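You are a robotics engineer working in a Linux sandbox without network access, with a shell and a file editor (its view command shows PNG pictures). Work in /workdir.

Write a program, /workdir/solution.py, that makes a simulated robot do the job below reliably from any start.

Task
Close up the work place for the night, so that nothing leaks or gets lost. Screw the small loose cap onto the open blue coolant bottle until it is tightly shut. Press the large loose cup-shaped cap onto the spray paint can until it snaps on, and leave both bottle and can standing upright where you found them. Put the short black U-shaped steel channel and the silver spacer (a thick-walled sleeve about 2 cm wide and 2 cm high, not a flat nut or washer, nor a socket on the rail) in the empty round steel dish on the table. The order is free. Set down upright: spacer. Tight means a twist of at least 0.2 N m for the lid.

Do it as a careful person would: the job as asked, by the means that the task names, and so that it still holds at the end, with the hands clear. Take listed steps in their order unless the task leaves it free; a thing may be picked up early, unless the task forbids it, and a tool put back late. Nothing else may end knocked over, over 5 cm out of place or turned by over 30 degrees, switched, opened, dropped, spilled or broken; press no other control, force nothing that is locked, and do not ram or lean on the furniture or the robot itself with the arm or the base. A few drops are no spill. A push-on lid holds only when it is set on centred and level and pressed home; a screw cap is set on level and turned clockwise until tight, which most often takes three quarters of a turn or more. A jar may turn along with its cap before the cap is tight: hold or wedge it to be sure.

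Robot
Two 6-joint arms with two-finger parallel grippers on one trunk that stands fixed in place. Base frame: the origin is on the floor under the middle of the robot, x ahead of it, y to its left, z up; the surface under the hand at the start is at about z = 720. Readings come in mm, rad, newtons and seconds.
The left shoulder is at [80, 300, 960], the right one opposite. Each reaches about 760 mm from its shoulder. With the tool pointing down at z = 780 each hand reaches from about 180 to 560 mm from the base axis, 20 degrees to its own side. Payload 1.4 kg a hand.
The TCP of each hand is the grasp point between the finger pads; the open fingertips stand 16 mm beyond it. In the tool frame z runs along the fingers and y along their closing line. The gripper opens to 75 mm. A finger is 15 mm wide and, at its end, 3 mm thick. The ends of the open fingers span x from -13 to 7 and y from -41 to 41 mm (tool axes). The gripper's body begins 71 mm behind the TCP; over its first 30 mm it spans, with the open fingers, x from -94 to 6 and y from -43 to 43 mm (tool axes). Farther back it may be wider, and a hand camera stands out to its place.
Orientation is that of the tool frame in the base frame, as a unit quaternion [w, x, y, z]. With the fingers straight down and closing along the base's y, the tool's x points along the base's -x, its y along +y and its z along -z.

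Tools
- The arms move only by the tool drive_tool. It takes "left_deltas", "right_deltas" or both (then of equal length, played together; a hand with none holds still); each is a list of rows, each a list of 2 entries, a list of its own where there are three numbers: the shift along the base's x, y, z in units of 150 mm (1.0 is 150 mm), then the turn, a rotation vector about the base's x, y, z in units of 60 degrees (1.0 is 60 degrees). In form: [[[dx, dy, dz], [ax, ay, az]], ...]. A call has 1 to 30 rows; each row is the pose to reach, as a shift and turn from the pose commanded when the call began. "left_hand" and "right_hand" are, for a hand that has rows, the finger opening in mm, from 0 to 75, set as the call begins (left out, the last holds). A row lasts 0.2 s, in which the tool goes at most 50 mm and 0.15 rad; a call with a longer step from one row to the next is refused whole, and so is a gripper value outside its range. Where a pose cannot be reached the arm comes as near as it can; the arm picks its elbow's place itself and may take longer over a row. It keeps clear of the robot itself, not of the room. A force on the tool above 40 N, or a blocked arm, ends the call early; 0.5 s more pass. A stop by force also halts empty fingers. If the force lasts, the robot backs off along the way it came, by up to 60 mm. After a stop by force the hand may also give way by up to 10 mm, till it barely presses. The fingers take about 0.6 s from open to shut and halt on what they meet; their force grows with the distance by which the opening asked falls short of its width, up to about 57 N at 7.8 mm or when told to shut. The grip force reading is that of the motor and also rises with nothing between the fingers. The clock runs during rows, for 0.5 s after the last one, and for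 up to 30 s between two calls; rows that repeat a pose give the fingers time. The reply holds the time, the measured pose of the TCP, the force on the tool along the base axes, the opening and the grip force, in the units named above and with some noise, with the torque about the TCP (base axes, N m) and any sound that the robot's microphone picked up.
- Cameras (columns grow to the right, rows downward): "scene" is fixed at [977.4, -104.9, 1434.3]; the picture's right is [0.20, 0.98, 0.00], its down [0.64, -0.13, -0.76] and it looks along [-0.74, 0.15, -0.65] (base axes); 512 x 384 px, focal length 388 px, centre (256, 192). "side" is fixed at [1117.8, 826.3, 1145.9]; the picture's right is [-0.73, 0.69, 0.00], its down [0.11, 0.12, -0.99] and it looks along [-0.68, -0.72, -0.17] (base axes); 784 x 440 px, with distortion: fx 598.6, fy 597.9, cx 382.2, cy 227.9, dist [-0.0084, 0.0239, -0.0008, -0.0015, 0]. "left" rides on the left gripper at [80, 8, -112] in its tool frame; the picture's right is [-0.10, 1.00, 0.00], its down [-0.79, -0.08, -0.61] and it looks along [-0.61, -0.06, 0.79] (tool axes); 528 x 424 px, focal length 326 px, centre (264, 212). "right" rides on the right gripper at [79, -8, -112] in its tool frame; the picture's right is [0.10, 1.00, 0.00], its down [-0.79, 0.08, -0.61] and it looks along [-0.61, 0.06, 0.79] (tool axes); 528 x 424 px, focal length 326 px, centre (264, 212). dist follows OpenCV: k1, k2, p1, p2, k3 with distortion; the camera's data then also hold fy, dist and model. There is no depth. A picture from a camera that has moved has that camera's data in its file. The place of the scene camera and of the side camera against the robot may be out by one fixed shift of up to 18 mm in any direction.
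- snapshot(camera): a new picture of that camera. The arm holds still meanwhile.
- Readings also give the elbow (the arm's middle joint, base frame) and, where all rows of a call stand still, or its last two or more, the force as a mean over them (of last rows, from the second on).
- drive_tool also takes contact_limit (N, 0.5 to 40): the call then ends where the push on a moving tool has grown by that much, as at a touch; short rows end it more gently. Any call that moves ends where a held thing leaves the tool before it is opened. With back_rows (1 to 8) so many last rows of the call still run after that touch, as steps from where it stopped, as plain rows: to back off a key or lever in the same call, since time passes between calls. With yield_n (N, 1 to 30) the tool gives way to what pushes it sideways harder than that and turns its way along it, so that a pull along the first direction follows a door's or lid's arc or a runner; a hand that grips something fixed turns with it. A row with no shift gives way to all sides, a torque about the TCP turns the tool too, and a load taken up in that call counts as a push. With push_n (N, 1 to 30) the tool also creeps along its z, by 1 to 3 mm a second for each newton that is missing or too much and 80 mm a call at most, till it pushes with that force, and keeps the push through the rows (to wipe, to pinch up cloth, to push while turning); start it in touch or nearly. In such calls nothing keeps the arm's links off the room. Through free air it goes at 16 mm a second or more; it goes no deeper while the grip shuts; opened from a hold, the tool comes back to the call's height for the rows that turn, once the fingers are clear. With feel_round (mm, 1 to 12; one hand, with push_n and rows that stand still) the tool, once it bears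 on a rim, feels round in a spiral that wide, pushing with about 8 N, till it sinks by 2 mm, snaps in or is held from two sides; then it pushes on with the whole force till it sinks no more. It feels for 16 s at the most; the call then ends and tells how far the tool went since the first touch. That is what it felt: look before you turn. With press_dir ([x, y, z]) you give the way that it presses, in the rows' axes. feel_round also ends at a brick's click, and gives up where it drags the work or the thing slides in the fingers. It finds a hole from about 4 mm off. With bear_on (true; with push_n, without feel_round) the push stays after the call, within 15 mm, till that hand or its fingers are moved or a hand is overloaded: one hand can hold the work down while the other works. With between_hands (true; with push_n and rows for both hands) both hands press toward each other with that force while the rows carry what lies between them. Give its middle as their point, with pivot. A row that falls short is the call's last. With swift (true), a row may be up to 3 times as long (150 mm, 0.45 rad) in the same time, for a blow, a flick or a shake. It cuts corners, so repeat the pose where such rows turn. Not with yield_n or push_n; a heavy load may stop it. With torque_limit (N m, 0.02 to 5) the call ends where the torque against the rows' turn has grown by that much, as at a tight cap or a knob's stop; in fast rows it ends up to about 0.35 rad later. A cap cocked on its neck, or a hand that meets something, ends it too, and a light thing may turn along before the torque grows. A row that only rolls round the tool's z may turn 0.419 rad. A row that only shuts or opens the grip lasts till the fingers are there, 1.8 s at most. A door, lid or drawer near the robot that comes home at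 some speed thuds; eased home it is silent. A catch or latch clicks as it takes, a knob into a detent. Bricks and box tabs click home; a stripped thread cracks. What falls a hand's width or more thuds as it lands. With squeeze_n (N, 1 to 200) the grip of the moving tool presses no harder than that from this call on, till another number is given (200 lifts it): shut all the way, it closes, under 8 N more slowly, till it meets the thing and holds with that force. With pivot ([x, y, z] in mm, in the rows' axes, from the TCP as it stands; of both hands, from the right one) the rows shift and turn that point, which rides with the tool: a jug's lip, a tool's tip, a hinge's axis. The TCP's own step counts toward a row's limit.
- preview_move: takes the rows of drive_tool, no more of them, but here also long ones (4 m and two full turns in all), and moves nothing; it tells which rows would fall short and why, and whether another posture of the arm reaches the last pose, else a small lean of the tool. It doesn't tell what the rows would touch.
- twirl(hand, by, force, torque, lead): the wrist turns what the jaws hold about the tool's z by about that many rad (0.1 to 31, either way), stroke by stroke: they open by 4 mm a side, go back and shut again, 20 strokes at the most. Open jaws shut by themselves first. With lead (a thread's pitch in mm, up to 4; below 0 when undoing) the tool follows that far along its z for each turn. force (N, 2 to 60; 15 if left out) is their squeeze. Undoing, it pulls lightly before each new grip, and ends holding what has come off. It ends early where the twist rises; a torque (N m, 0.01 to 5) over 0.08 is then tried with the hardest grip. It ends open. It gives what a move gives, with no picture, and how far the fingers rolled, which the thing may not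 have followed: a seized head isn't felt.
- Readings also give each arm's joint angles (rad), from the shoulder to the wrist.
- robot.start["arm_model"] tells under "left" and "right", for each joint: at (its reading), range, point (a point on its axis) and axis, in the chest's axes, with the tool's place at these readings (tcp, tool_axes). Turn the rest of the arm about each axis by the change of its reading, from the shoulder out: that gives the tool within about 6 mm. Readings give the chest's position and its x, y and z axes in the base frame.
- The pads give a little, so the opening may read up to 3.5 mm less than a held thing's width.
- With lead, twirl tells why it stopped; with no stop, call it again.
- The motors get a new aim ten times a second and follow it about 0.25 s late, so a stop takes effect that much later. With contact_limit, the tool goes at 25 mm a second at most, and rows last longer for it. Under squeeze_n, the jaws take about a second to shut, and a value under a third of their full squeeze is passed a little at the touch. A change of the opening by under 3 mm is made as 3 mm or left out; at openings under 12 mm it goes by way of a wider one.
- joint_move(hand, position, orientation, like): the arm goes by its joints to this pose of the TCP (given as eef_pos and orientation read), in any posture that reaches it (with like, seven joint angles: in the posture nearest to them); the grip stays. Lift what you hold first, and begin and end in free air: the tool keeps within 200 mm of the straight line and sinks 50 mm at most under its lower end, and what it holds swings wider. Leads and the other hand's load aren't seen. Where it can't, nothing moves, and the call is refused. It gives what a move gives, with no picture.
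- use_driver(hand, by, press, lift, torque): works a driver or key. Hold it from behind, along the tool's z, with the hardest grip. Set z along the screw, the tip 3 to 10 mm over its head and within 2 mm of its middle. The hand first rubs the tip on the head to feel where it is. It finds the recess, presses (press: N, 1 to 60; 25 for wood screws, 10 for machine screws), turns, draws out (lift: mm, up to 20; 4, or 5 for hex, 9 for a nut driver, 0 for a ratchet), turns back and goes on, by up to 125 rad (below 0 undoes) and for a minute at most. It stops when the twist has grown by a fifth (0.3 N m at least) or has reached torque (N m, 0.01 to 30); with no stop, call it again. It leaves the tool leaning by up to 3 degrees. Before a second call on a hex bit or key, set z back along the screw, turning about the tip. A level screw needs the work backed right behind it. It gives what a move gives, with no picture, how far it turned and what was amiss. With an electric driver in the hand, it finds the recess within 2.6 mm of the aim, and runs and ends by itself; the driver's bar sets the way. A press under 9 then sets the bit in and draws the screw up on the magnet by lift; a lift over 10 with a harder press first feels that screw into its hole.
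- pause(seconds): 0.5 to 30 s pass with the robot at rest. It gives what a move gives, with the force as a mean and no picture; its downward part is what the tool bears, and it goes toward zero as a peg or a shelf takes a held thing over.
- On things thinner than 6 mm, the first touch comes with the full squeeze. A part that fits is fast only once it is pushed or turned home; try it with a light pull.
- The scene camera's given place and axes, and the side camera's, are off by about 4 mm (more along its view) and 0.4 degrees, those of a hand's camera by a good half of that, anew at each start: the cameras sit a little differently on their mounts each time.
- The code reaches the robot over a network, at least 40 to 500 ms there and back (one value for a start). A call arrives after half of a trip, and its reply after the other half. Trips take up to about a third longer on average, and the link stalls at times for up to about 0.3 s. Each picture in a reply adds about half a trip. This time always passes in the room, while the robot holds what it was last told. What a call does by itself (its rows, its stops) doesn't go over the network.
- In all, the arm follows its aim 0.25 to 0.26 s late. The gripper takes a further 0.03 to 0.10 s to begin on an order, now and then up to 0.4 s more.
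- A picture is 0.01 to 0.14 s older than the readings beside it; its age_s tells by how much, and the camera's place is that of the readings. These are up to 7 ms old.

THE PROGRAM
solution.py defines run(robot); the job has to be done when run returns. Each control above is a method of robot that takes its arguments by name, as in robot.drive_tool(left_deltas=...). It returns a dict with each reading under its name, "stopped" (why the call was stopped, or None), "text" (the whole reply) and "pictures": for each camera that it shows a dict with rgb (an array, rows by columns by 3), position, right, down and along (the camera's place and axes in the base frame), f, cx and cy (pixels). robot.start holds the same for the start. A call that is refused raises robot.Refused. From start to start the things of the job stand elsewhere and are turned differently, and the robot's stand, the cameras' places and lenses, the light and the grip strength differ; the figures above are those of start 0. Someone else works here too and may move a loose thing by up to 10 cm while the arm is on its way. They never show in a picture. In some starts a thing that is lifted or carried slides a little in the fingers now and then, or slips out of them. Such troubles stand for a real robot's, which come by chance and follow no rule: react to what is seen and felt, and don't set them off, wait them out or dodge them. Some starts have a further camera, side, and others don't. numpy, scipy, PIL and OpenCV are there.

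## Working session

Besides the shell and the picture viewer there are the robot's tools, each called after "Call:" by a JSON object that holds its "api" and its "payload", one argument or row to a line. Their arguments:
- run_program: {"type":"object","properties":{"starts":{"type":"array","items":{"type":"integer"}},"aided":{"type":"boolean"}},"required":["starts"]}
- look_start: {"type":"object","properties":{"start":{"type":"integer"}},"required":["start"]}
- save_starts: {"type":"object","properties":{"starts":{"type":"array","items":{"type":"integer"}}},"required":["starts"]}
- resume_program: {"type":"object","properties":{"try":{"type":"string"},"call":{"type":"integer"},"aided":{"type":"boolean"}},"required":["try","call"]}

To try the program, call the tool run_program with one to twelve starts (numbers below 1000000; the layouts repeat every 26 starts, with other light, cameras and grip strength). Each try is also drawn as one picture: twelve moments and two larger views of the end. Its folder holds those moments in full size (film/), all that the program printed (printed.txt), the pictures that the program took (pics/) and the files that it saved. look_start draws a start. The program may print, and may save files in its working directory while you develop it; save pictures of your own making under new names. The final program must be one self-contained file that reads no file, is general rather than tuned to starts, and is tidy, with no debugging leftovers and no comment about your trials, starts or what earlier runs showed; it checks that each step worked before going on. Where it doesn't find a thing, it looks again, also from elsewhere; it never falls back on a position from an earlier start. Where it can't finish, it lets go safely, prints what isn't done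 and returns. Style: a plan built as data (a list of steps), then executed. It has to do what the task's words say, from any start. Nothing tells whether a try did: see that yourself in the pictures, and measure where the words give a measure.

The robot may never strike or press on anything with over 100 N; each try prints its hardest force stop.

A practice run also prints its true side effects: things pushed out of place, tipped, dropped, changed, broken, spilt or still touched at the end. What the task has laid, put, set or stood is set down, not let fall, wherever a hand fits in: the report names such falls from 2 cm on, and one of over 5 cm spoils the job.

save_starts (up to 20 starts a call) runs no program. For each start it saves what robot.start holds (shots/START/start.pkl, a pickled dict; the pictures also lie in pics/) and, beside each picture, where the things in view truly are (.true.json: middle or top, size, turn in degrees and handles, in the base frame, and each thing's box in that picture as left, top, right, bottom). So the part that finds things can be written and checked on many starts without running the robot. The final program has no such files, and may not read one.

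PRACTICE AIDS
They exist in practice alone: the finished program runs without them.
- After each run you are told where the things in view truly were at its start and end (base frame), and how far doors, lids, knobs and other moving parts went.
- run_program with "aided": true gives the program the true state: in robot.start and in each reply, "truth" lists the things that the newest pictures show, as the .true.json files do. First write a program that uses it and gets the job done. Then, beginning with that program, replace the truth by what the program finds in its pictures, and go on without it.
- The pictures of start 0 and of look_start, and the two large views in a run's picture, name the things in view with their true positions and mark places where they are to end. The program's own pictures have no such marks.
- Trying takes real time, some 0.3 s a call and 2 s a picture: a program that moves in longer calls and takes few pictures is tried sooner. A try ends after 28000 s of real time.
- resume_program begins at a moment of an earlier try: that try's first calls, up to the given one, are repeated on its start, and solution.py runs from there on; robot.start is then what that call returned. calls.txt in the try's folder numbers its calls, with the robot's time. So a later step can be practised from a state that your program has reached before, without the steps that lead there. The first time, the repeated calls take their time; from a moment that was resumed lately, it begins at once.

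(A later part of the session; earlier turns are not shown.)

```bash
cd /workdir; cat src/i_job.py
```

```text
# ---------------------------------------------------------------- the job

TIGHT = 0.55            # N m as read, of which up to 0.2 may be the wrist's friction
PECKS = [(0, 0)] * 2 + [(2.6, 60 * k) for k in (0, 3, 2, 5, 4, 1)] + [(5, 30 * k) for k in range(0, 60, 5)]


class Job:
    """The steps of the job. Each one checks its result, and may be run again after a trouble."""

    def __init__(self, robot):
        self.room = Room(robot)
        self.plan = Planner(self.room)
        self.left, self.right = self.room.arms["left"], self.room.arms["right"]
        self.bottle_home = None

    # ---- taking and setting down

    def approach(self, name, choose):
        """Bring the open fingers round a thing, looking on the way; choose plans the grasp."""
        room, nudge = self.room, np.zeros(3)
        for _ in range(6):
            planned, shape = room.where(name), room.shapes[name]
            grasp = needed(choose(), f"take the {name} and go on with it")
            arm, above = grasp.arm, (max(shape.height - shape.grip.height, 7) + 20) * UP
            room.park(room.other(arm))
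            arm.open(grasp.opening)
            room.travel(arm, grasp.pose(planned).shifted(above + 28 * UP))
            if not self.still_there(arm, name, planned):
                continue
            arm.place_exactly(grasp.pose(room.places[name]).shifted(above + nudge), within=2)
            if not self.still_there(arm, name, planned):
                continue
            goal = grasp.pose(room.places[name]).shifted(nudge)
            if arm.enter(goal):
                return grasp
            nudge = ((goal.p - arm.pose.p) / 2).clip(-3, 3) * [1, 1, 0]
            arm.line(goal.shifted(above + 15 * UP), step=10)
        raise Trouble(f"the {name} could not be approached")

    def still_there(self, arm, name, planned, view=None, **options):
        """Look at a thing from the hand; False if it turns out to be somewhere else than was planned."""
        room = self.room
        if not room.look(view or room.take(arm.hand), name, **options):
            room.refind(name)
            return False
        grip, place = room.shapes[name].grip, room.places[name]
        return apart(place, planned) < 22 and not (grip and grip.skews and abs(wrap(place.yaw - planned.yaw, 180)) > 12)

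    def take(self, name, choose):
        room = self.room
        grasp = self.approach(name, choose)
        arm, grip, place = grasp.arm, grasp.grip, room.places[name]
        arm.shut(grip.squeeze)
        if not -6 < arm.width - grip.width < 7:
            del room.places[name]
            raise Trouble(f"the grip on the {name} is {arm.width:.0f} mm wide")
        tool = arm.pose.turned(rot(rot_z(grasp.heading) @ [-grasp.lean, 0, 0]), arm.pose.out(PINCH))
        if grip.skews:
            place = Pose(place.p, rot_z(place.yaw + wrap(bearing(tool.R[:, 1]) - place.yaw, 180)))
        seat = tool.inverse() @ place
        seat.p[1] -= seat.out(UP * grip.height)[1]
        arm.load = Load(name, room.shapes[name], seat)
        return arm

    def lift(self, arm, height):
        arm.line(arm.goal.shifted(UP * height), step=12)
        self.check_load(arm)

    def check_load(self, arm):
        """Make sure that the load is still held, and see how; gives the picture."""
        if not arm.holds():
            raise Trouble(f"the {arm.load.name} slipped out of the fingers")
        return None if arm.load.name == "bottle" else self.room.look_at_load(arm)

    def bring(self, arm, target, choose, pose_for, **options):
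        """Carry the load to where the hand has a thing in view, following that thing if it has been moved."""
        for _ in range(4):
            planned = self.room.where(target)
            choice = needed(choose(), f"bring the {arm.load.name} to the {target}")
            self.room.travel(arm, pose_for(planned, choice))
            if self.still_there(arm, target, planned, self.check_load(arm), **options):
                return choice
        raise Trouble(f"the {target} could not be approached")

    def set_down(self, arm, foot, attitude):
        room, load = self.room, arm.load
        room.travel(arm, holding(load, foot + 55 * UP, *attitude))
        arm.settle(holding(load, foot + 20 * UP, *attitude))
        self.check_load(arm)
        arm.touch(holding(load, foot, *attitude), beyond=4)
        room.places[load.name], room.shapes[load.name] = standing(arm.pose @ load.pose, foot[2]), load.shape
        self.let_go(arm, rise=60)

    def let_go(self, arm, play=14, rise=55):
        arm.open(arm.width + play)
        arm.stay()
        arm.line(arm.goal.shifted(UP * rise), step=12)

    def confirm(self, arm, name):
        """Step back and see that the thing stands where it was left."""
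        room = self.room
        room.travel(arm, self.plan.vantage(arm, arm.goal))
        if not room.look(room.take(arm.hand), name):
            room.refind(name)

    def stand_up(self, name):
        """If the thing lies on its side, take it, swing the hand, and set it on the table upright."""
        room, plan = self.room, self.plan
        room.where(name)
        if room.shapes[name].upright:
            arm = self.take(name, lambda: plan.grasp(
                name, lambda arm, load: plan.table_spot(arm, righted(load))[0], tilts=(45, 37, 30, -25, -35, -45)))
            self.lift(arm, 55)
            arm.load = righted(arm.load)
            self.set_down(arm, *needed(plan.table_spot(arm, arm.load), f"stand the {name} up"))

    # ---- the first steps

    def look_round(self):
        for arm in self.room.arms.values():
            pose, heading = arm.goal, arm.heading_to(arm.goal.p)
            if pose.p[2] < 950:
                arm.line(pose.shifted(UP * max(rise for rise in (0, 20, 40, 60) if not rise or arm.reaches(pose.shifted(UP * rise)))))
                arm.line(Pose(np.r_[pose.p[:2], 1020], rot(rot_z(heading) @ [0, -14, 0]) @ pose.R))
        self.room.survey()

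    def in_dish(self, name):
        return apart(self.room.where(name), self.room.where("dish")) < 52

    def put_in_dish(self, name, upright):
        room, plan = self.room, self.plan
        if upright:
            self.stand_up(name)
        if self.in_dish(name):
            return
        arm = self.take(name, lambda: plan.grasp(name, lambda arm, load: plan.dish_spot(arm, load)[0]))
        self.lift(arm, 40)
        offset, attitude = self.bring(
            arm, "dish", lambda: plan.dish_spot(arm, arm.load),
            lambda dish, spot: plan.vantage(arm, holding(arm.load, dish.p + spot[0] + 60 * UP, *spot[1])))
        self.set_down(arm, room.places["dish"].p + offset, attitude)
        self.confirm(arm, name)
        if not self.in_dish(name) or upright and room.shapes[name].upright:
            raise Trouble(f"the {name} does not stand in the dish")

    def cap_can(self):
        room, plan = self.room, self.plan
        self.stand_up("cup")
        arm = self.take("cup", lambda: plan.grasp("cup", lambda arm, load: plan.over_can(arm, load)[0]))
        self.lift(arm, 40)
        heading = self.bring(arm, "can", lambda: plan.over_can(arm, arm.load),
                             lambda can, heading: holding(arm.load, can.out(UP * 222), heading), shape=CAN_FROM_ABOVE)
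        seat = holding(arm.load, room.places["can"].out(UP * CAN_SEAT), heading)
        arm.place_exactly(seat.shifted(38 * UP))
        room.link.heard = ""
        room.places["cup"] = standing(room.places["can"], room.places["can"].p[2] + CAN_SEAT)
        arm.settle(seat.shifted(-4 * UP), shake=0.5, free=False)
        for force in range(6, 46, 5):
            snapped = "snap" in room.link.heard
            arm.press(Pose(np.r_[seat.p[:2], arm.pose.p[2]], seat.R), force)
            if snapped or arm.value("wrist_force")[2] > 30:
                break
        arm.press(Pose(np.r_[seat.p[:2], arm.pose.p[2]], seat.R), 0)
        self.let_go(arm)
        if "snap" not in room.link.heard:
            raise Trouble("the cup did not snap on")

    # ---- the bottle

    def carry_bottle(self, end):
        room = self.room
        arm = self.take("bottle", lambda: self.plan.carry(room.where("bottle"), end))
        start = room.places["bottle"]
        end = Pose(np.r_[end.p[:2], start.p[2]], rot_z(start.yaw + wrap(end.yaw - start.yaw, 180)))
        goal = end @ arm.load.pose.inverse()
        self.lift(arm, 22)
        arm.line(goal.shifted(22 * UP), step=8)
        self.check_load(arm)
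        arm.place_exactly(goal.shifted(12 * UP))
        arm.touch(goal)
        room.places["bottle"] = end
        self.let_go(arm, play=24)
        self.confirm(arm, "bottle")

    def ready_bottle(self):
        """Turn or shift the bottle, if the two hands cannot work on it as it stands."""
        room = self.room
        spot = needed(self.plan.working_spot(), "hold the bottle and turn its cap")
        if spot is not room.places["bottle"]:
            self.bottle_home = self.bottle_home or room.places["bottle"]
            self.carry_bottle(spot)

    def hold_bottle(self, load):
        """Grip the bottle with the right hand, centred as that hand's camera sees it; gives the left hand's heading."""
        room, arm = self.room, self.right
        bottle = room.places["bottle"]
        self.bottle_home = self.bottle_home or bottle
        pose, inward = needed(self.plan.hold(bottle, load), "hold the bottle")
        heading = needed(self.plan.stroke(bottle, load, pose), "turn the cap")
        arm.open()
        room.travel(arm, pose.shifted(-90 * inward))
        arm.settle(pose.shifted(-75 * inward))
        view = room.take("right")
        seen = max((view.fit(SHAPES["bottle"], bottle.shifted(aside * bottle.R[:, 1]), view.open, [4, 10, 4, 3, 0, 0])
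                    for aside in range(-20, 21, 4)), key=lambda seen: seen.quality)
        if seen.quality < 0.45:
            del room.places["bottle"]
            raise Trouble("the bottle is not to be seen from its side")
        pose = pose.shifted(bottle.R[:, 1] * bottle.into(seen.pose.out(bottle.into(pose.p)))[1])
        arm.settle(pose.shifted(-65 * inward))
        if not arm.enter(pose):
            raise Trouble("the fingers do not pass round the bottle")
        arm.shut(22)
        if not 50 < arm.width < 61:
            raise Trouble(f"the grip on the bottle is {arm.width:.0f} mm wide")
        return heading

    def neck(self, view, guess, reach):
        """The middle of the neck's rim, near a guess whose height is trusted."""
        line, foot = np.arange(-reach, reach + 0.1, 1.5), Pose(guess - UP * NECK_TOP)
        seen = view.slide(NECK, foot, box(line, line, (0,)), self.room.mask(view, "bottle", foot.p), [4, 4, 0, 0, 0, 0])
        return (seen.pose if seen.quality > 0.4 else foot).out(UP * NECK_TOP)

    def seat_cap(self, heading):
        """Touch the neck's rim with the cap to learn its height, then try round its middle till the cap sinks on."""
        arm, middle = self.left, self.room.places["bottle"].out(UP * NECK_TOP)
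        self.room.travel(arm, holding(arm.load, middle + 36 * UP, heading))
        for count, (distance, direction) in enumerate([(7, 90)] + PECKS):
            middle = self.neck(self.check_load(arm), middle, 6 if count > 1 else 15)
            top = holding(arm.load, middle + rot_z(heading + direction) @ [distance, 0, 0], heading)
            if count == 0:
                arm.place_exactly(top.shifted(14 * UP))
                middle[2] += arm.touch(top, beyond=4).p[2] - top.p[2]
            else:
                arm.settle(top.shifted(7 * UP))
                arm.place_exactly(top.shifted(4 * UP), within=0.8)
                arm.settle(top.shifted(-7 * UP), free=False)
                if arm.pose.p[2] < top.p[2] - 3:
                    arm.touch(top.shifted((NECK_SEAT - NECK_TOP) * UP))
                    if arm.pose.p[2] < top.p[2] - 10:
                        return
                middle[2] += arm.pose.p[2] - top.p[2]
            arm.line(Pose(np.r_[top.p[:2], arm.pose.p[2] + 32], top.R), step=8)
        raise Trouble("the cap does not sink onto the neck")

    def twist(self):
        """The twist on the cap as the turning and the holding hand feel it."""
        return self.left.value("torque")[2], -self.right.value("torque")[2]

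    def tighten(self, heading):
        """Turn the cap clockwise, stroke by stroke, till both hands feel that it is tight."""
        arm, foot, most = self.left, (self.left.pose @ self.left.load.pose).p, 0
        square = load_for("cap", SHAPES["cap"], tilt_for(arm.load))
        self.right.shut(45)
        for _ in range(8):
            angle, tight = 0, False
            while angle < STROKE and not tight:
                angle = min(angle + (3 if self.twist()[0] > 0.35 else 5 if most > 0.25 else 10), STROKE)
                arm.line(holding(arm.load, foot - UP * angle / 90, heading - angle))
                most = max(most, self.twist()[0])
                tight = self.twist()[0] > TIGHT and self.twist()[1] > TIGHT / 2
            foot = foot - UP * angle / 90
            arm.line(holding(arm.load, foot, heading - angle + 6 * self.twist()[0]))
            if tight:
                return
            arm.open(68)
            arm.line(holding(square, foot, heading - STROKE / 2))
            arm.line(holding(square, foot, heading))
            arm.settle(holding(square, foot, heading), free=False)
            self.grip_cap(square)
        raise Trouble("the cap turns without getting tight")

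    def grip_cap(self, load):
        arm, grip = self.left, load.shape.grip
        arm.shut(grip.squeeze)
        if abs(arm.width + 1.5 - grip.width) > 3:
            raise Trouble(f"the grip on the cap is {arm.width:.0f} mm wide")
        arm.load = load

    def shut_bottle(self):
        room, plan, arm = self.room, self.plan, self.left
        if room.shapes["bottle"] is CAPPED_BOTTLE:
            load = load_for("cap", SHAPES["cap"], self.approach("bottle", plan.cap_regrasp).tilt)
            heading = self.hold_bottle(load)
            self.grip_cap(load)
        else:
            self.stand_up("cap")
            self.ready_bottle()
            self.take("cap", lambda: plan.cap_grasp(room.where("bottle")))
            self.lift(arm, 40)
            self.bring(arm, "bottle", lambda: plan.hold(room.places["bottle"], arm.load),
                       lambda bottle, _: holding(arm.load, bottle.out(UP * (NECK_TOP + 60)), arm.heading_to(bottle.p)))
            heading = self.hold_bottle(arm.load)
            self.seat_cap(heading)
            room.shapes["bottle"] = CAPPED_BOTTLE
            del room.places["cap"]
        self.tighten(heading)
        self.let_go(arm, play=24, rise=65)
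        self.withdraw(self.right)
        self.confirm(arm, "bottle")

    def return_bottle(self):
        home = self.bottle_home
        if home:
            bottle = self.room.where("bottle")
            if apart(bottle, home) > 22 or abs(wrap(bottle.yaw - home.yaw, 180)) > 20:
                self.carry_bottle(home)

    # ---- between the steps

    def withdraw(self, arm):
        """Open the hand, draw it back from what is between the fingers, and park it."""
        pose = arm.goal
        level = pose.R[2, 2] > -0.66
        arm.open(OPEN if level else arm.width + 14)
        arm.stay()
        way = -pose.R[:, 2] * [1, 1, 0] if level else UP
        clear = pose.shifted(way / norm(way) * (85 if level else 45))
        if pose.p[2] < 990 and arm.reaches(clear):
            arm.line(clear, step=12)
        self.room.park(arm)

    def clear_hands(self):
        """Set down whatever a hand still holds, and park both."""
        room = self.room
        for arm in room.arms.values():
            load = arm.load
            if load and not arm.holds():
                room.places.pop(load.name, None)
            elif load and load.name == "bottle":
                place = standing(arm.pose @ load.pose)
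                arm.touch(place @ load.pose.inverse())
                room.places["bottle"] = place
            elif load and load.name in room.places and room.places[load.name].p[2] < TABLE + CAN_SEAT / 2:
                continue
            self.withdraw(arm)
        for arm in room.arms.values():
            if arm.load:
                self.set_down(arm, *needed(self.plan.table_spot(arm, arm.load), f"set the {arm.load.name} down"))
                room.park(arm)

    def park(self):
        for arm in self.room.arms.values():
            self.room.park(arm)
        self.room.glance()


Step = collections.namedtuple("Step", "title action arguments", defaults=((),))
PLAN = [
    Step("look round", Job.look_round),
    Step("put the channel in the dish", Job.put_in_dish, ("channel", False)),
    Step("stand the spacer in the dish", Job.put_in_dish, ("spacer", True)),
    Step("press the cup onto the can", Job.cap_can),
    Step("screw the cap onto the bottle", Job.shut_bottle),
    Step("leave the bottle where it was found", Job.return_bottle),
]
ATTEMPTS = 4


def attempt(title, action, *arguments):
    try:
        action(*arguments)
        return True
    except Trouble as trouble:
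        print(f"Trouble in trying to {title}: {trouble}.")
        return False


def run(robot):
    job, undone = Job(robot), []
    for step in PLAN:
        for _ in range(ATTEMPTS):
            if attempt(step.title, step.action, job, *step.arguments):
                break
            any(attempt("clear the hands", job.clear_hands) for _ in range(3))
        else:
            undone.append(step.title)
        attempt("park the hands", job.park) or attempt("clear the hands", job.clear_hands)
    print(f"Not done: {'; '.join(undone)}." if undone else "All is done.")
```

```bash
cd /workdir; cat src/h_plan.py
```

```text
# ---------------------------------------------------------------- choosing poses

TILTS = (10, 15, 20, 25, 30, 35, 40)
CAN_SEAT = 148.0        # the height of the cup's rim when it is on
NECK_TOP = 223.0        # the height of the cap's rim when it rests on the neck,
NECK_SEAT = 208.0       # and when it has sunk onto the thread
STROKE = 90.0
HOLDS = ((70, 110, 15), (80, 125, 15), (88, 135, 15), (60, 95, 24), (70, 110, 28), (50, 80, 36))    # tilt, height, back


class Grasp(collections.namedtuple("Grasp", "arm grip heading tilt lean opening")):
    def pose(self, place):
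        height = self.grip.height + 0.4 * self.opening * abs(np.sin(self.lean * DEG))
        return tool_at(place.out(UP * height), self.heading, self.tilt, self.lean)


def tilt_for(load):
    """The tool's tilt at which the load is upright."""
    return np.arctan2(-load.pose.R[0, 2], -load.pose.R[2, 2]) / DEG


def holding(load, foot, heading, tip=0):
    """The tool's pose that has the load's foot at this point, with the load upright or tipped outward."""
    R = aim(heading, tilt_for(load) + tip)
    return Pose(foot - R @ load.pose.p, R)


@functools.cache
def load_for(name, shape, tilt, square=90):
    """How a thing sits in the fingers when it is taken squarely at this tilt."""
    return Load(name, shape, tool_at(UP * shape.grip.height, square, tilt).inverse())


def righted(load):
    """A load that was taken up lying, as the upright thing; a sleeve may stand on either end."""
    shape, pose = SHAPES[load.name], load.pose @ load.shape.upright
    ends = [pose, pose @ Pose(UP * shape.height, rot_x(180))] if load.name == "spacer" else [pose]
    return min((Load(load.name, shape, end) for end in ends), key=lambda upright: abs(tilt_for(upright)))


def cheapest(options, cost):
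    """Of the options, each an effort and a choice, the one with the least effort plus cost, with that sum."""
    best = np.inf, None
    for effort, choice in sorted(options, key=lambda option: option[0]):
        if effort >= best[0]:
            break
        best = min(best, (effort + cost(choice), choice), key=lambda option: option[0])
    return best


def needed(option, what):
    if option[0] == np.inf:
        raise Trouble(f"there is no way to {what}")
    return option[1]


class Planner:
    """Chooses poses that are within reach and clear of things. Each method gives a cost and its choice."""

    def __init__(self, room):
        self.room = room
        self.left, self.right = room.arms["left"], room.arms["right"]

    def cost(self, arm, poses, want=25, need=4, **options):
        """How awkward these poses are for the arm: infinite if one is out of reach or too close to something."""
        room = min(joint_room(arm.joints(pose)) for pose in poses)
        if room < 1:
            return np.inf
        gap = min(self.room.clearance(arm, pose, **options) for pose in poses)
        if gap < need:
            return np.inf
        return 2 * max(8 - room, 0) + 1.5 * max(want - gap, 0) + 8 * max(4 - room, 0) + 6 * max(need + 4 - gap, 0)

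    def grasp(self, name, onward, arms=None, tilts=TILTS, places=None):
        """How to take a thing from above; onward is the cost of going on with it, by arm and load."""
        place, shape, onward = (places or self.room.places)[name], self.room.shapes[name], functools.cache(onward)
        grip, options = shape.grip, []
        for arm, tilt, lean, opening in itertools.product(arms or self.room.arms.values(), tilts, grip.leans, grip.openings):
            radial = arm.heading_to(place.p)
            turns = [(wrap(place.yaw + square + skew - radial), square, skew) for square in (90, -90)
                     for skew in grip.skews if opening == grip.openings[0] or not skew]
            effort = abs(tilt - 20) / 2 + 1.7 * abs(lean) + 0.7 * (grip.openings[0] - opening)
            options += [(effort + abs(turn) / 8 + abs(skew), (Grasp(arm, grip, radial + turn, tilt, lean, opening), square))
                        for turn, square, skew in turns or [(turn, 90, 0) for turn in range(-105, 106, 15)]]

        def cost(choice):
            grasp, square = choice
            pose = grasp.pose(place)
            here = self.cost(grasp.arm, [pose, pose.shifted(55 * UP)], width=grasp.opening,
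                             ignore=(name, "table"), places=places)
            return here if here == np.inf else here + onward(grasp.arm, load_for(name, shape, grasp.tilt, square))

        total, choice = cheapest(options, cost)
        return total, choice and choice[0]

    def setting_cost(self, arm, load, foot, attitude, **options):
        pose = holding(load, foot, *attitude)
        return self.cost(arm, [pose, pose.shifted(60 * UP)], load=load, width=load.shape.grip.width + 12, **options)

    def dish_spot(self, arm, load):
        """Where to set the load into the dish: the offset from its middle, the heading and how far it is tipped."""
        dish = self.room.where("dish")
        radial = arm.heading_to(dish.p)
        if load.name == "channel":      # lengthwise along the far wall, which leaves the most room
            spots = [(abs(turn) / 10 + min(24 - far, 25) * 1.5 + tip, far, turn, turn, tip)
                     for turn in range(-80, 81, 20) for far in (24, 17, -24) for tip in (0, 6, 12)]
        else:
            spots = [(abs(turn) / 15 + distance / 8, distance, direction, turn, 0) for direction in range(0, 360, 30)
                     for distance in (14, 24, 33) for turn in (0, -25, 25, -55, 55)]
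        options = [(effort, (rot_z(radial + direction) @ [distance, 0, 0] + UP * DISH_FLOOR, (radial + turn, tip)))
                   for effort, distance, direction, turn, tip in spots]
        return cheapest(options, lambda spot: self.setting_cost(
            arm, load, dish.p + spot[0], spot[1], want=14, need=1, ignore=("table", "inside")))

    def table_spot(self, arm, load):
        """Where to set the load on the table, between the places where things stood; with heading and tip."""
        came_from, corners = self.room.places[load.name].p, [place.p for place in self.room.first_places.values()]
        feet = [came_from] + [one + part * (other - one) for one, other in itertools.permutations(corners, 2)
                              for part in (0.25, 0.5)]
        tips = (0,) if abs(tilt_for(load) - 20) < 22 else np.sign(tilt_for(load)) * np.array([0, -10, -20])
        options = [(norm(foot - came_from) / 10 + abs(turn) / 15 + abs(tip), (np.r_[foot[:2], TABLE], (arm.heading_to(foot) + turn, tip)))
                   for foot in feet for turn in range(-90, 91, 30) for tip in tips]
        return cheapest(options, lambda spot: self.setting_cost(arm, load, *spot, need=8, ignore=("table",)))

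    def vantage(self, arm, pose):
        """A pose behind this one, from which the hand's camera sees what is under it."""
        back = rot_z(bearing(pose.R[:, 1]) - 90) @ [-1, 0, 0]
        options = [(55 - away + rise / 3, pose.shifted(away * back + rise * UP))
                   for away in (55, 40, 25, 0) for rise in (0, 25)]
        return cheapest(options, lambda choice: self.cost(arm, [choice], load=arm.load, width=arm.width))[1] or pose

    def over_can(self, arm, load):
        """The heading at which to hold the cup on the can."""
        can = self.room.where("can")

        def cost(heading):
            pose = holding(load, can.out(UP * CAN_SEAT), heading)
            return self.cost(arm, [pose, pose.shifted(75 * UP)], ignore=("can", "cup"))

        return cheapest([(abs(turn) / 5, arm.heading_to(can.p) + turn) for turn in range(-60, 61, 20)], cost)

    def hold(self, bottle, load):
        """How the right hand holds the bottle by its narrow side while the left turns the cap: pose and way in."""
        places = dict(self.room.places, bottle=bottle)
        heading = self.right.heading_to(bottle.p)
        heading += wrap(bottle.yaw - heading, 180)
        inward = rot_z(heading) @ [1, 0, 0]
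        options = [(abs(tilt - 70) / 4 + back - 15, (tool_at(bottle.p + UP * height - back * inward, heading, tilt), inward))
                   for tilt, height, back in HOLDS]

        def cost(choice):
            here = self.cost(self.right, [choice[0], choice[0].shifted(-90 * inward)], need=10,
                             ignore=("bottle", "cap"), places=places)
            return here if here == np.inf else here + self.stroke(bottle, load, choice[0])[0]

        return cheapest(options, cost)

    def stroke(self, bottle, load, hold):
        """The heading at which the left hand begins each turn of the cap."""
        other = arm_balls("right", inverse("right", hold), 57)

        def cost(heading):
            poses = [holding(load, bottle.out(UP * NECK_SEAT), heading - k * STROKE) for k in np.linspace(0, 1, 4)]
            return self.cost(self.left, poses + [poses[0].shifted(60 * UP)], want=20, need=2, width=68,
                             ignore=("bottle", "cap"), other=other)

        radial = self.left.heading_to(bottle.p)
        return cheapest([(abs(turn - STROKE / 2) / 8, radial + turn) for turn in range(-15, 76, 15)], cost)

    def cap_grasp(self, bottle):
        return self.grasp("cap", lambda arm, load: self.hold(bottle, load)[0], [self.left],
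                          places=dict(self.room.places, bottle=bottle))

    def cap_regrasp(self):
        """How the left hand takes the cap that is already on the bottle, to go on turning it."""
        bottle = self.room.where("bottle")
        tilt = needed(cheapest([(abs(tilt - 20), tilt) for tilt in TILTS],
                               lambda tilt: self.hold(bottle, load_for("cap", SHAPES["cap"], tilt))[0]), "hold the bottle")
        load = load_for("cap", SHAPES["cap"], tilt)
        total, heading = self.stroke(bottle, load, self.hold(bottle, load)[1][0])
        return total, Grasp(self.left, CAPPED_BOTTLE.grip, heading, tilt, 0, CAPPED_BOTTLE.grip.openings[0])

    def carry(self, start, end):
        """How the left hand takes the bottle by its top to bring it from one pose to another."""
        grip, turn = self.room.shapes["bottle"].grip, wrap(end.yaw - start.yaw, 180)
        heading = self.left.heading_to((start.p + end.p) / 2) - turn / 2
        options = [(abs(tilt - 20) / 2 + abs(lead) / 8, Grasp(self.left, grip, heading + lead, tilt, 0, grip.openings[0]))
                   for tilt in (15, 20, 25, 35) for lead in (-30, 0, 30)]

        def cost(grasp):
            poses = [grasp._replace(heading=grasp.heading + k * turn).pose(start.shifted(k * (end.p - start.p)))
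                     for k in (0, 0.5, 1)]
            return self.cost(self.left, poses + [poses[0].shifted(55 * UP)], ignore=("bottle", "cap"))

        return cheapest(options, cost)

    def working_spot(self):
        """Where the bottle should stand to be capped: where it is, if both arms can work there."""
        bottle, _ = self.room.where("bottle"), self.room.where("cap")
        safe_x = min(bottle.p[0], min(pose.p[0] for pose in self.room.first_places.values()) + 40)
        options = [(0, bottle)]
        for dx, dy, skew in itertools.product((0, -40, -80, 40), (0, -35, -70, -110, -160), (0, -20, 20)):
            point = bottle.p + [dx, dy, 0]
            turn = wrap(self.right.heading_to(point) + skew - bottle.yaw, 180)
            if point[0] >= safe_x:
                options.append((45 + np.hypot(dx, dy) / 6 + abs(turn) / 8 + abs(skew) / 4,
                                Pose(point, rot_z(bottle.yaw + turn))))

        def cost(spot):
            moving = 0 if spot is bottle else self.way_cost(bottle, spot) + self.carry(bottle, spot)[0]
            if moving == np.inf or all(self.hold(spot, load_for("cap", SHAPES["cap"], tilt))[0] == np.inf for tilt in (20, 35)):
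                return np.inf
            return moving + self.cap_grasp(spot)[0]

        return cheapest(options, cost)

    def way_cost(self, start, end):
        """The cost of the bottle's passing close to other things between two poses."""
        foot = loft((10, 59, 28, 3.5), (45, 59, 28, 3.5))
        gap = min((self.room.shapes[name].distance(place.into(start.toward(end, k).out(foot))).min()
                   for name, place in self.room.places.items() if name != "bottle" for k in (0.25, 0.5, 0.75, 1)), default=np.inf)
        return 2 * max(25 - gap, 0) if gap > 8 else np.inf
```

```bash
cd /workdir; cat src/f_arm.py src/g_room.py
```

```text
# ---------------------------------------------------------------- one arm

PINCH = np.array([-3.0, 0.0, 5.0])      # the middle of the pads, in the tool frame
OPEN = 75.0
DITHER = np.outer((1, 1, -1, -1), [0.6, 0.8, 0.45, 0.45, 0.55, 0.55])      # as parts of the joints' play
FADE = (1.1, 1.1, -1, -1, 0.8, 0.8, -0.65, -0.65, 0.5, 0.5, -0.35, -0.35, 0.2, 0)


def tool_at(point, heading, tilt, lean=0):
    """The tool's pose that has the middle of the pads at this point."""
    R = aim(heading, tilt, lean)
    return Pose(point - R @ PINCH, R)


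@functools.lru_cache(maxsize=None)
def hand_balls(width):
    """Balls (x, y, z, radius) that cover the gripper and its camera, in the tool frame."""
    balls = [(x, side * (width / 2 + y), z, r) for side in (1, -1) for x, y, z, r in (
        (3, 2, 13, 4), (2, 4, 0, 5), (-10, 4, 0, 5), (0, 7, -16, 8), (-24, 7, -16, 8), (-3, 11, -36, 11),
        (-25, 11, -36, 11), (-44, 11, -36, 11), (-7, 16, -60, 15), (-36, 16, -60, 15), (-66, 16, -60, 15))]
    balls += [(x, y, -86, 19) for x in (-10, -44, -78) for y in (-40, 0, 40)]
    balls += [(-44, 0, -125, 38), (10, 0, -122, 14), (45, 0, -122, 14), (86, -10, -120, 22), (86, 10, -120, 22)]
    return np.array(balls, float)


def arm_balls(hand, q, width, load=None):
    """Balls that cover the whole arm and what it holds, in the base frame."""
    (shoulder, elbow, knuckle, wrist), tool = skeleton(hand, q)
    motor = wrist + rot_z(q[0]) @ rot_y(q[1] + q[2] + q[3] - 180) @ [55, 0, 0]
    links = [knuckle + (elbow - knuckle) * k for k in (0.2, 0.4, 0.6, 0.8, 1.0)] + [(shoulder + elbow) / 2]
    local = hand_balls(round(width))
    if load:
        points = load.shape.points[::5]
        local = np.vstack([local, np.c_[load.pose.out(points), np.ones(len(points))]])
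    return np.vstack([np.c_[tool.out(local[:, :3]), local[:, 3]],
                      np.c_[[wrist, motor, knuckle] + links, [42, 42, 46] + [42] * 6]])


class Load:
    """A held thing and its pose in the tool frame."""

    def __init__(self, name, shape, pose):
        self.name, self.shape, self.pose = name, shape, pose


class Link:
    """The way to the robot; keeps its last reply and the sounds that it told of."""

    def __init__(self, robot):
        self.robot, self.reading, self.heard = robot, robot.start, ""

    def drive(self, **arguments):
        try:
            self.reading = self.robot.drive_tool(**arguments)
        except self.robot.Refused as refusal:
            raise Trouble(f"a move was refused: {refusal}") from None
        self.heard += " ".join(line for line in self.reading["text"].splitlines() if "heard" in line)
        return self.reading["stopped"]

    def picture(self, camera):
        return self.robot.snapshot(camera=camera)["pictures"][camera]


class Arm:
    """Drives one arm. Poses are true ones; the arm's calibrated error is taken off here."""

    def __init__(self, link, hand):
        self.link, self.hand = link, hand
        self.command = self.read
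        self.error = np.zeros(6)
        self.given_mount = self.mount = None
        self.load = None
        self.grip = 0.0     # the opening at which the fingers last came to rest on something

    def value(self, name):
        return np.array(self.link.reading[f"{self.hand}_{name}"], float)

    @property
    def read(self):
        return Pose(self.value("eef_pos"), Rotation.from_quat(np.roll(self.value("orientation"), -1)).as_matrix())

    @property
    def pose(self):
        return as_it_is(self.hand, self.read, self.error)

    @property
    def goal(self):
        return as_it_is(self.hand, self.command, self.error)

    @property
    def width(self):
        return float(self.value("width"))

    def joints(self, pose):
        return inverse(self.hand, as_it_reads(self.hand, pose, self.error))

    def reaches(self, pose):
        return joint_room(self.joints(pose)) > 1

    def heading_to(self, point):
        return bearing(point - arm_base(self.hand))

    def send(self, angles, **options):
        """Pass through these joint angles, a row each, with rows in between where a step is too long."""
        poses, last = [], self.command
        for pose in (forward(self.hand, q) for q in angles):
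            count = int(max(norm(pose.p - last.p) / 46, norm(rot_vector(pose.R @ last.R.T)) / 8)) + 1
            poses += [last.toward(pose, (k + 1) / count) for k in range(count)]
            last = pose
        for first in range(0, len(poses), 30):
            part = poses[first:first + 30]
            rows = [[((pose.p - self.command.p) / 150).tolist(), (rot_vector(pose.R @ self.command.R.T) / 60).tolist()]
                    for pose in part]
            stopped = self.link.drive(**{f"{self.hand}_deltas": rows}, **options)
            self.command = self.read if stopped else part[-1]
            if stopped:
                raise Trouble(stopped)

    def steps_to(self, goal, step):
        start = self.goal
        count = int(max(norm(goal.p - start.p) / step, norm(rot_vector(goal.R @ start.R.T)) / 5)) + 1
        return [self.joints(start.toward(goal, (k + 1) / count)) for k in range(count)]

    def line(self, goal, step=20, **options):
        self.send(self.steps_to(goal, step), **options)

    def swing(self, q):
        """Go to these joint angles, easing in and out."""
        start = inverse(self.hand, self.command)
        way = norm(forward(self.hand, q).p - self.command.p)
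        count = int(max(abs(q - start).max() / 4, way / 26)) + 2
        self.send([start + (q - start) * (1 - np.cos(np.pi * (k + 1) / count)) / 2 for k in range(count)])

    def settle(self, goal, shake=1.0, free=True):
        """Go to the goal while rocking the joints through their friction; gives how far off the tool ends.

        In free air what is then left is sag, and the next move makes up for it.
        """
        steps = self.steps_to(goal, 7)
        rocks = [DITHER[k % 4] for k in range(len(steps))] + list(FADE)
        self.send([q + shake * rock * JOINT_PLAY for q, rock in zip(steps + steps[-1:] * len(FADE), rocks)])
        if free and self.value("wrist_force")[2] < 4:
            self.command = self.read
        return norm(self.pose.p - goal.p)

    def place_exactly(self, goal, within=1.5):
        for _ in range(3):
            if self.settle(goal) < within:
                return

    def enter(self, goal):
        """Go the last stretch, with the fingers passing round a thing; False if they are held up."""
        miss = self.settle(goal, free=False)
        if 2.5 < miss < 7:
            self.command = self.read
            self.settle(goal, free=False)
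        return miss < 7

    def touch(self, goal, beyond=7):
        """Sink to the goal's height, and on if need be, till the load bears on something; then ease off."""
        for depth in beyond + np.array([0, 7, 14]):
            self.settle(goal.shifted(-depth * UP), shake=0.6, free=False)
            if self.pose.p[2] > goal.p[2] - depth + 2:
                break
        found = Pose(np.r_[goal.p[:2], self.pose.p[2]], goal.R)
        self.settle(found, shake=0.6, free=False)
        return found

    def press(self, pose, force):
        """Push down with this force at this pose, bending each joint by just its share of the load."""
        q = self.joints(pose)
        drops = [forward(self.hand, q).p[2] - forward(self.hand, q + 0.01 * axis).p[2] for axis in np.eye(6)]
        torque = force * np.array(drops) / 1000 / (0.01 * DEG)
        target, start = q + torque / JOINT_STIFFNESS / DEG, inverse(self.hand, self.command)
        self.send([start + (target - start) * k for k in (0.33, 0.67, 1, 1)])

    def stay(self, **options):
        self.send([inverse(self.hand, self.command)], **options)

    def shut(self, squeeze):
        self.stay(**{f"{self.hand}_hand": 0, "squeeze_n": squeeze})
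        self.stay()
        self.grip = self.width

    def open(self, width=OPEN):
        self.stay(**{f"{self.hand}_hand": min(width, OPEN)})
        self.load = None

    def holds(self):
        """Whether what the fingers shut on is still between them."""
        lost = f"{self.hand} hand: the held thing left" in (self.link.reading["stopped"] or "")
        return not lost and self.width > self.grip - 7

    def balls(self):
        return arm_balls(self.hand, inverse(self.hand, self.pose), self.width, self.load)


# ---------------------------------------------------------------- the room: what is where, and ways through it

MARGIN = 25.0
LOOKOUTS = ((0, 220, 1020, 12), (-35, 280, 1020, 12), (-12, 380, 1020, 18))    # inward swing, reach, height, tilt
WORK_AREA = np.array([480.0, 0.0, TABLE]), 520
CHEST = np.array([[-100, -400, 815], [165, 400, 860]])
SURE = 0.55
DISH_FLOOR = 14.0
FOR_THE_DISH = ("channel", "spacer")


def lookout(hand, swing, reach, height, tilt):
    heading = SIDE[hand] * swing
    return Pose(np.r_[arm_base(hand)[:2], height] + rot_z(heading) @ [reach, 0, 0], aim(heading, tilt))


def standing(pose, height=TABLE):
    return Pose(np.r_[pose.p[:2], height], rot_z(pose.yaw))


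def apart(one, other):
    return norm((one.p - other.p)[:2])


def within_reach(point):
    return point[0] > 240 and min(norm((point - arm_base(hand))[:2]) for hand in SIDE) < 720


class Room:
    """Knows where the things and the arms are, looks for things, and finds free ways for the arms."""

    def __init__(self, robot):
        self.link = Link(robot)
        self.arms = {hand: Arm(self.link, hand) for hand in SIDE}
        self.places, self.shapes = {}, dict(SHAPES)
        self.first_places = {}
        self.scene_error = np.zeros(6)

    def other(self, arm):
        return self.arms["right" if arm.hand == "left" else "left"]

    # ---- pictures

    def take(self, camera):
        view = View(self.link.picture(camera))
        view.camera, view.given = camera, view.pose
        if camera in SIDE:
            arm = self.arms[camera]
            view.width = arm.width
            if arm.mount is None:
                arm.given_mount = arm.mount = arm.read.inverse() @ view.given
        self.correct(view)
        return view

    def correct(self, view):
        """Set the view's pose by the calibration and mask the gripper in it."""
        if view.camera == "scene":
            view.read, view.mount = view.given, Pose(np.zeros(3))
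            view.pose = Pose(view.given.p + self.scene_error[3:], rot(self.scene_error[:3]) @ view.given.R)
            return
        arm = self.arms[view.camera]
        view.read, view.mount = view.given @ arm.given_mount.inverse(), arm.mount
        view.tool = as_it_is(arm.hand, view.read, arm.error)
        view.pose = view.tool @ arm.mount
        view.open[:] = 1
        for body in fingers(view.width) + [GRIPPER_BODY]:
            view.cover(view.open, view.tool.out(body))

    def mask(self, view, name, point):
        """What the view shows of the surroundings of this point: not what tall things, loads or arms hide."""
        mask, far = view.open.copy(), norm((point - view.pose.p)[:2])
        fronts = [(other, self.shapes[other], self.places[other]) for other in ("bottle", "can")
                  if other in self.places and norm((self.places[other].p - view.pose.p)[:2]) < far - 20]
        for arm in self.arms.values():
            if arm.load:
                tool = view.tool if view.camera == arm.hand else arm.pose
                fronts.append((arm.load.name, arm.load.shape, tool @ arm.load.pose))
        for other, shape, pose in fronts:
            for solid in shape.solids if other != name else []:
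                view.cover(mask, pose.out(solid.points))
        return mask

    def sight(self, view, name, guess, reach, spread=(3, 0), count=3, shape=None, **options):
        """The best sightings of the thing around a guess; spread is how far its height and lean may be off."""
        shape, mask = shape or self.shapes[name], self.mask(view, name, guess.p)
        spread = [25, 25, spread[0], spread[1], spread[1], 15 if shape.period else 0]
        starts = view.search(shape, guess.p, reach, mask, count=count, **options)
        return sorted((view.fit(shape, pose, mask, spread) for pose in starts), key=lambda seen: -seen.merit)

    def find(self, name, views, shapes=None):
        """Search the table, and the dish for what belongs there, and note the place that the views agree on best."""
        self.places.pop(name, None)
        areas = [WORK_AREA]
        if name in FOR_THE_DISH and "dish" in self.places:
            areas.append((self.places["dish"].out(UP * DISH_FLOOR), 55))
        others, top = [pose.p for other, pose in self.places.items() if other != "dish"], 0.5
        for shape, view, (centre, reach) in itertools.product(shapes or [self.shapes[name]], views, areas):
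            for seen in self.sight(view, name, Pose(centre), reach, count=6, shape=shape):
                if seen.merit < 0.45 or not within_reach(seen.pose.p) or any(
                        norm((seen.pose.p - other)[:2]) < 20 for other in others):
                    continue
                votes = [seen] + [self.recheck(other, name, shape, seen.pose) for other in views if other is not view]
                weights = np.array([soft(vote.shown, 0.3, 0.9) for vote in votes])
                agreement = (weights @ [vote.quality for vote in votes] + 0.1) / (weights.sum() + 0.25)
                if agreement > top:
                    self.places[name], self.shapes[name], top = standing(seen.pose, centre[2]), shape, agreement
        return name in self.places

    def recheck(self, view, name, shape, pose):
        """What this view shows at a place that another view suggests."""
        found = self.sight(view, name, pose, 14, count=1, shape=shape, yaws=[pose.yaw])
        shown = view.score(shape, pose, np.zeros((1, 3)), self.mask(view, name, pose.p), 0)[1][0]
        return found[0] if found else Sighting(pose, 0.0, shown, None)

    def tour(self):
        """Pictures from every lookout of both hands and, with the arms drawn back, from the fixed camera."""
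        views = []
        for arm in self.arms.values():
            for spot in LOOKOUTS[::-1]:
                self.travel(arm, lookout(arm.hand, *spot))
                views.append(self.take(arm.hand))
        return [self.take("scene")] + views

    def survey(self):
        """Calibrate cameras and arms on the things themselves, and find them all."""
        views = self.tour()
        for arm in self.arms.values():
            shifts = [fingertip_shift(view, view.tool, view.width) for view in views if view.camera == arm.hand]
            arm.mount = arm.mount.shifted(-np.median([s for s in shifts if s is not None] or [np.zeros(3)], axis=0))
        for view in views:
            self.correct(view)
        self.places = {}
        for name in ("bottle", "can", "dish", "cap", "cup", "channel"):
            self.find(name, views[:1])
        for rough in (True, False):
            shots = []
            for view in views:
                wide = dict(reach=85, heights=(-25, 0, 25)) if rough and view.camera in SIDE else dict(reach=22, count=1)
                found = {name: self.sight(view, name, pose, spread=(30, 4), yaws=[pose.yaw], **wide)[:1]
                         for name, pose in self.places.items()}
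                shots.append((view.camera, view.read, view.mount, view.pose,
                              {name: s[0] for name, s in found.items() if s and s[0].quality > SURE and s[0].shown > 0.6}))
            errors, self.places = adjust(shots, self.places)
            self.scene_error = errors["scene"]
            for arm in self.arms.values():
                arm.error = errors[arm.hand]
            for view in views:
                self.correct(view)
            for name in SHAPES if rough else []:
                self.find(name, views)
        self.first_places = dict(self.places)

    def refind(self, name):
        """Find a thing that is not where it was, or not as it was, going round the lookouts."""
        self.places.pop(name, None)
        shapes = [SHAPES[name]] + TOPPLED[name] if name in TOPPLED else None
        if not any(self.find(name, self.tour(), shapes) for _ in range(2)):
            raise Trouble(f"the {name} is nowhere to be seen")

    def glance(self):
        """See from the fixed camera whether someone has moved one of the large things."""
        view = self.take("scene")
        for name in {"bottle", "can", "dish"} & set(self.places):
            for seen in self.sight(view, name, self.places[name], 125)[:1]:
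                if seen.merit > 0.65 and apart(seen.pose, self.places[name]) > 25:
                    self.places[name] = standing(seen.pose)

    def where(self, name):
        if name not in self.places:
            self.refind(name)
        return self.places[name]

    def look(self, view, name, **options):
        """Measure a thing's place in a hand's picture; False if it does not show near where it was."""
        near = self.sight(view, name, self.places[name], 25, **options)
        found = [seen for seen in near[:1] if seen.quality > 0.5 and seen.shown > (0.2 if name in ("bottle", "can") else 0.45)]
        if not found:
            far = self.sight(view, name, self.places[name], 125, count=6)
            found = [seen for seen in far[:1] if seen.merit > 0.6]
        if found:
            self.places[name] = found[0].pose
        return bool(found)

    def look_at_load(self, arm):
        """Measure how the load sits in the fingers; it may have slid or swung between the pads."""
        view, load = self.take(arm.hand), arm.load
        shape, held = load.shape, view.tool @ load.pose
        shifts = box(np.arange(-18, 18.1, 2), (0,), np.arange(-14, 28.1, 2)) @ view.tool.R.T
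        found = []
        for swing in (0, -12, 12):
            start = held.turned(rot(swing * view.tool.R[:, 1]), view.tool.out(PINCH))
            match = view.score(shape, start, shifts, view.open, 2)[0]
            for guess in [start.shifted(shifts[match.argmax()])] + [start] * (swing == 0):
                seen = view.fit(shape, guess, view.open, [5, 5, 5, 3, 3, 3 if shape.period else 0])
                found.append((seen.quality - abs(swing) / 120 + 0.04 * (guess is start), seen))
        seen = max(found, key=lambda entry: entry[0])[1]
        if seen.quality > 0.5:
            load.pose = view.tool.inverse() @ seen.pose
        return view

    # ---- free ways

    def clearance(self, arm, pose, width=OPEN, load=None, ignore=(), places=None, other=None):
        """How far the arm at this pose stays from the things, the table and the other arm."""
        q = inverse(arm.hand, pose) if isinstance(pose, Pose) else pose
        balls = arm_balls(arm.hand, q, width, load)
        other = self.other(arm).balls() if other is None else other
        gaps = [norm(balls[:, None, :3] - other[:, :3]) - balls[:, 3:] - other[:, 3] - 10]
        if "table" not in ignore:
            gaps.append(balls[:, 2] - balls[:, 3] - TABLE - 10)
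        gaps.append((balls[:, 2] - balls[:, 3] - TABLE - 25)[balls[:, 3] > 18])
        beyond = np.maximum(balls[:-2, :3] - CHEST[1], CHEST[0] - balls[:-2, :3])
        gaps.append(norm(beyond.clip(0)) - balls[:-2, 3])
        for name, place in (places or self.places).items():
            if name in ignore or load and name == load.name:
                continue
            local = place.into(balls[:, :3])
            if name == "dish" and "inside" in ignore:
                wall = np.array([norm(local[:, :2]) - 54, local[:, 2]]).T
                slope = np.array([19.0, 42.0])
                gaps.append(norm(wall - np.outer(np.clip(wall @ slope / (slope @ slope), 0, 1), slope)) - balls[:, 3])
            else:
                gaps.append(self.shapes[name].distance(local) - balls[:, 3])
        return min(gap.min() for gap in gaps)

    def route(self, arm, goal):
        """Joint angles to pass on the shortest free way to the goal."""
        start, other = arm.goal, self.other(arm).balls()
        poses = [start, goal, lookout(arm.hand, *LOOKOUTS[0])]
        for end, rise, back, aside in itertools.product((start, goal), (0, 45, 110, 190, 270), (0, 70, 150), (0, -90, 90)):
            heading = arm.heading_to(end.p)
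            poses.append(end.shifted(rot_z(heading) @ [-back, aside, rise]))
            poses += [tool_at(poses[-1].p, heading, tilt) for tilt in (20, 45)]
        poses[2:] = [pose for pose in poses[2:] if pose.p[2] < 1120 and arm.reaches(pose)]
        nodes, tips = np.array([inverse(arm.hand, pose) for pose in poses]), np.array([pose.p for pose in poses])
        lengths = norm(tips[:, None] - tips) + 1.5 * abs(nodes[:, None] - nodes).max(2)
        gap = functools.partial(self.clearance, arm, width=arm.width, load=arm.load, other=other)
        at_ends = np.array([gap(nodes[0]), gap(nodes[1])])

        def clear(q):
            """The margin may shrink toward an end of the way that is itself close to something."""
            return gap(q) > min(MARGIN, *(at_ends - 3 + 0.15 * norm(forward(arm.hand, q).p - tips[:2])))

        usable = functools.cache(lambda j: clear(nodes[j]))
        queue, reached = [(0, 0, (0,))], set()
        for _ in range(20000):
            if not queue:
                break
            _, cost, way = heapq.heappop(queue)
            i, j = way[-2:] if len(way) > 1 else (0, 0)
            between = np.linspace(nodes[i], nodes[j], int(lengths[i, j] / 22) + 3)[1:-1]
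            if j in reached or not usable(j) or not all(clear(q) for q in between):
                continue
            if j == 1:
                return [arm.joints(poses[k]) for k in way[1:]]
            reached.add(j)
            for k in set(range(len(nodes))) - reached:
                total = cost + lengths[j, k] + 40
                heapq.heappush(queue, (total + lengths[k, 1], total, way + (k,)))
        raise Trouble(f"the {arm.hand} arm has no free way")

    def travel(self, arm, goal):
        for q in self.route(arm, goal):
            arm.swing(q)

    def park(self, arm):
        spot = lookout(arm.hand, *LOOKOUTS[0])
        if norm(arm.goal.p - spot.p) > 12:
            self.travel(arm, spot)
```

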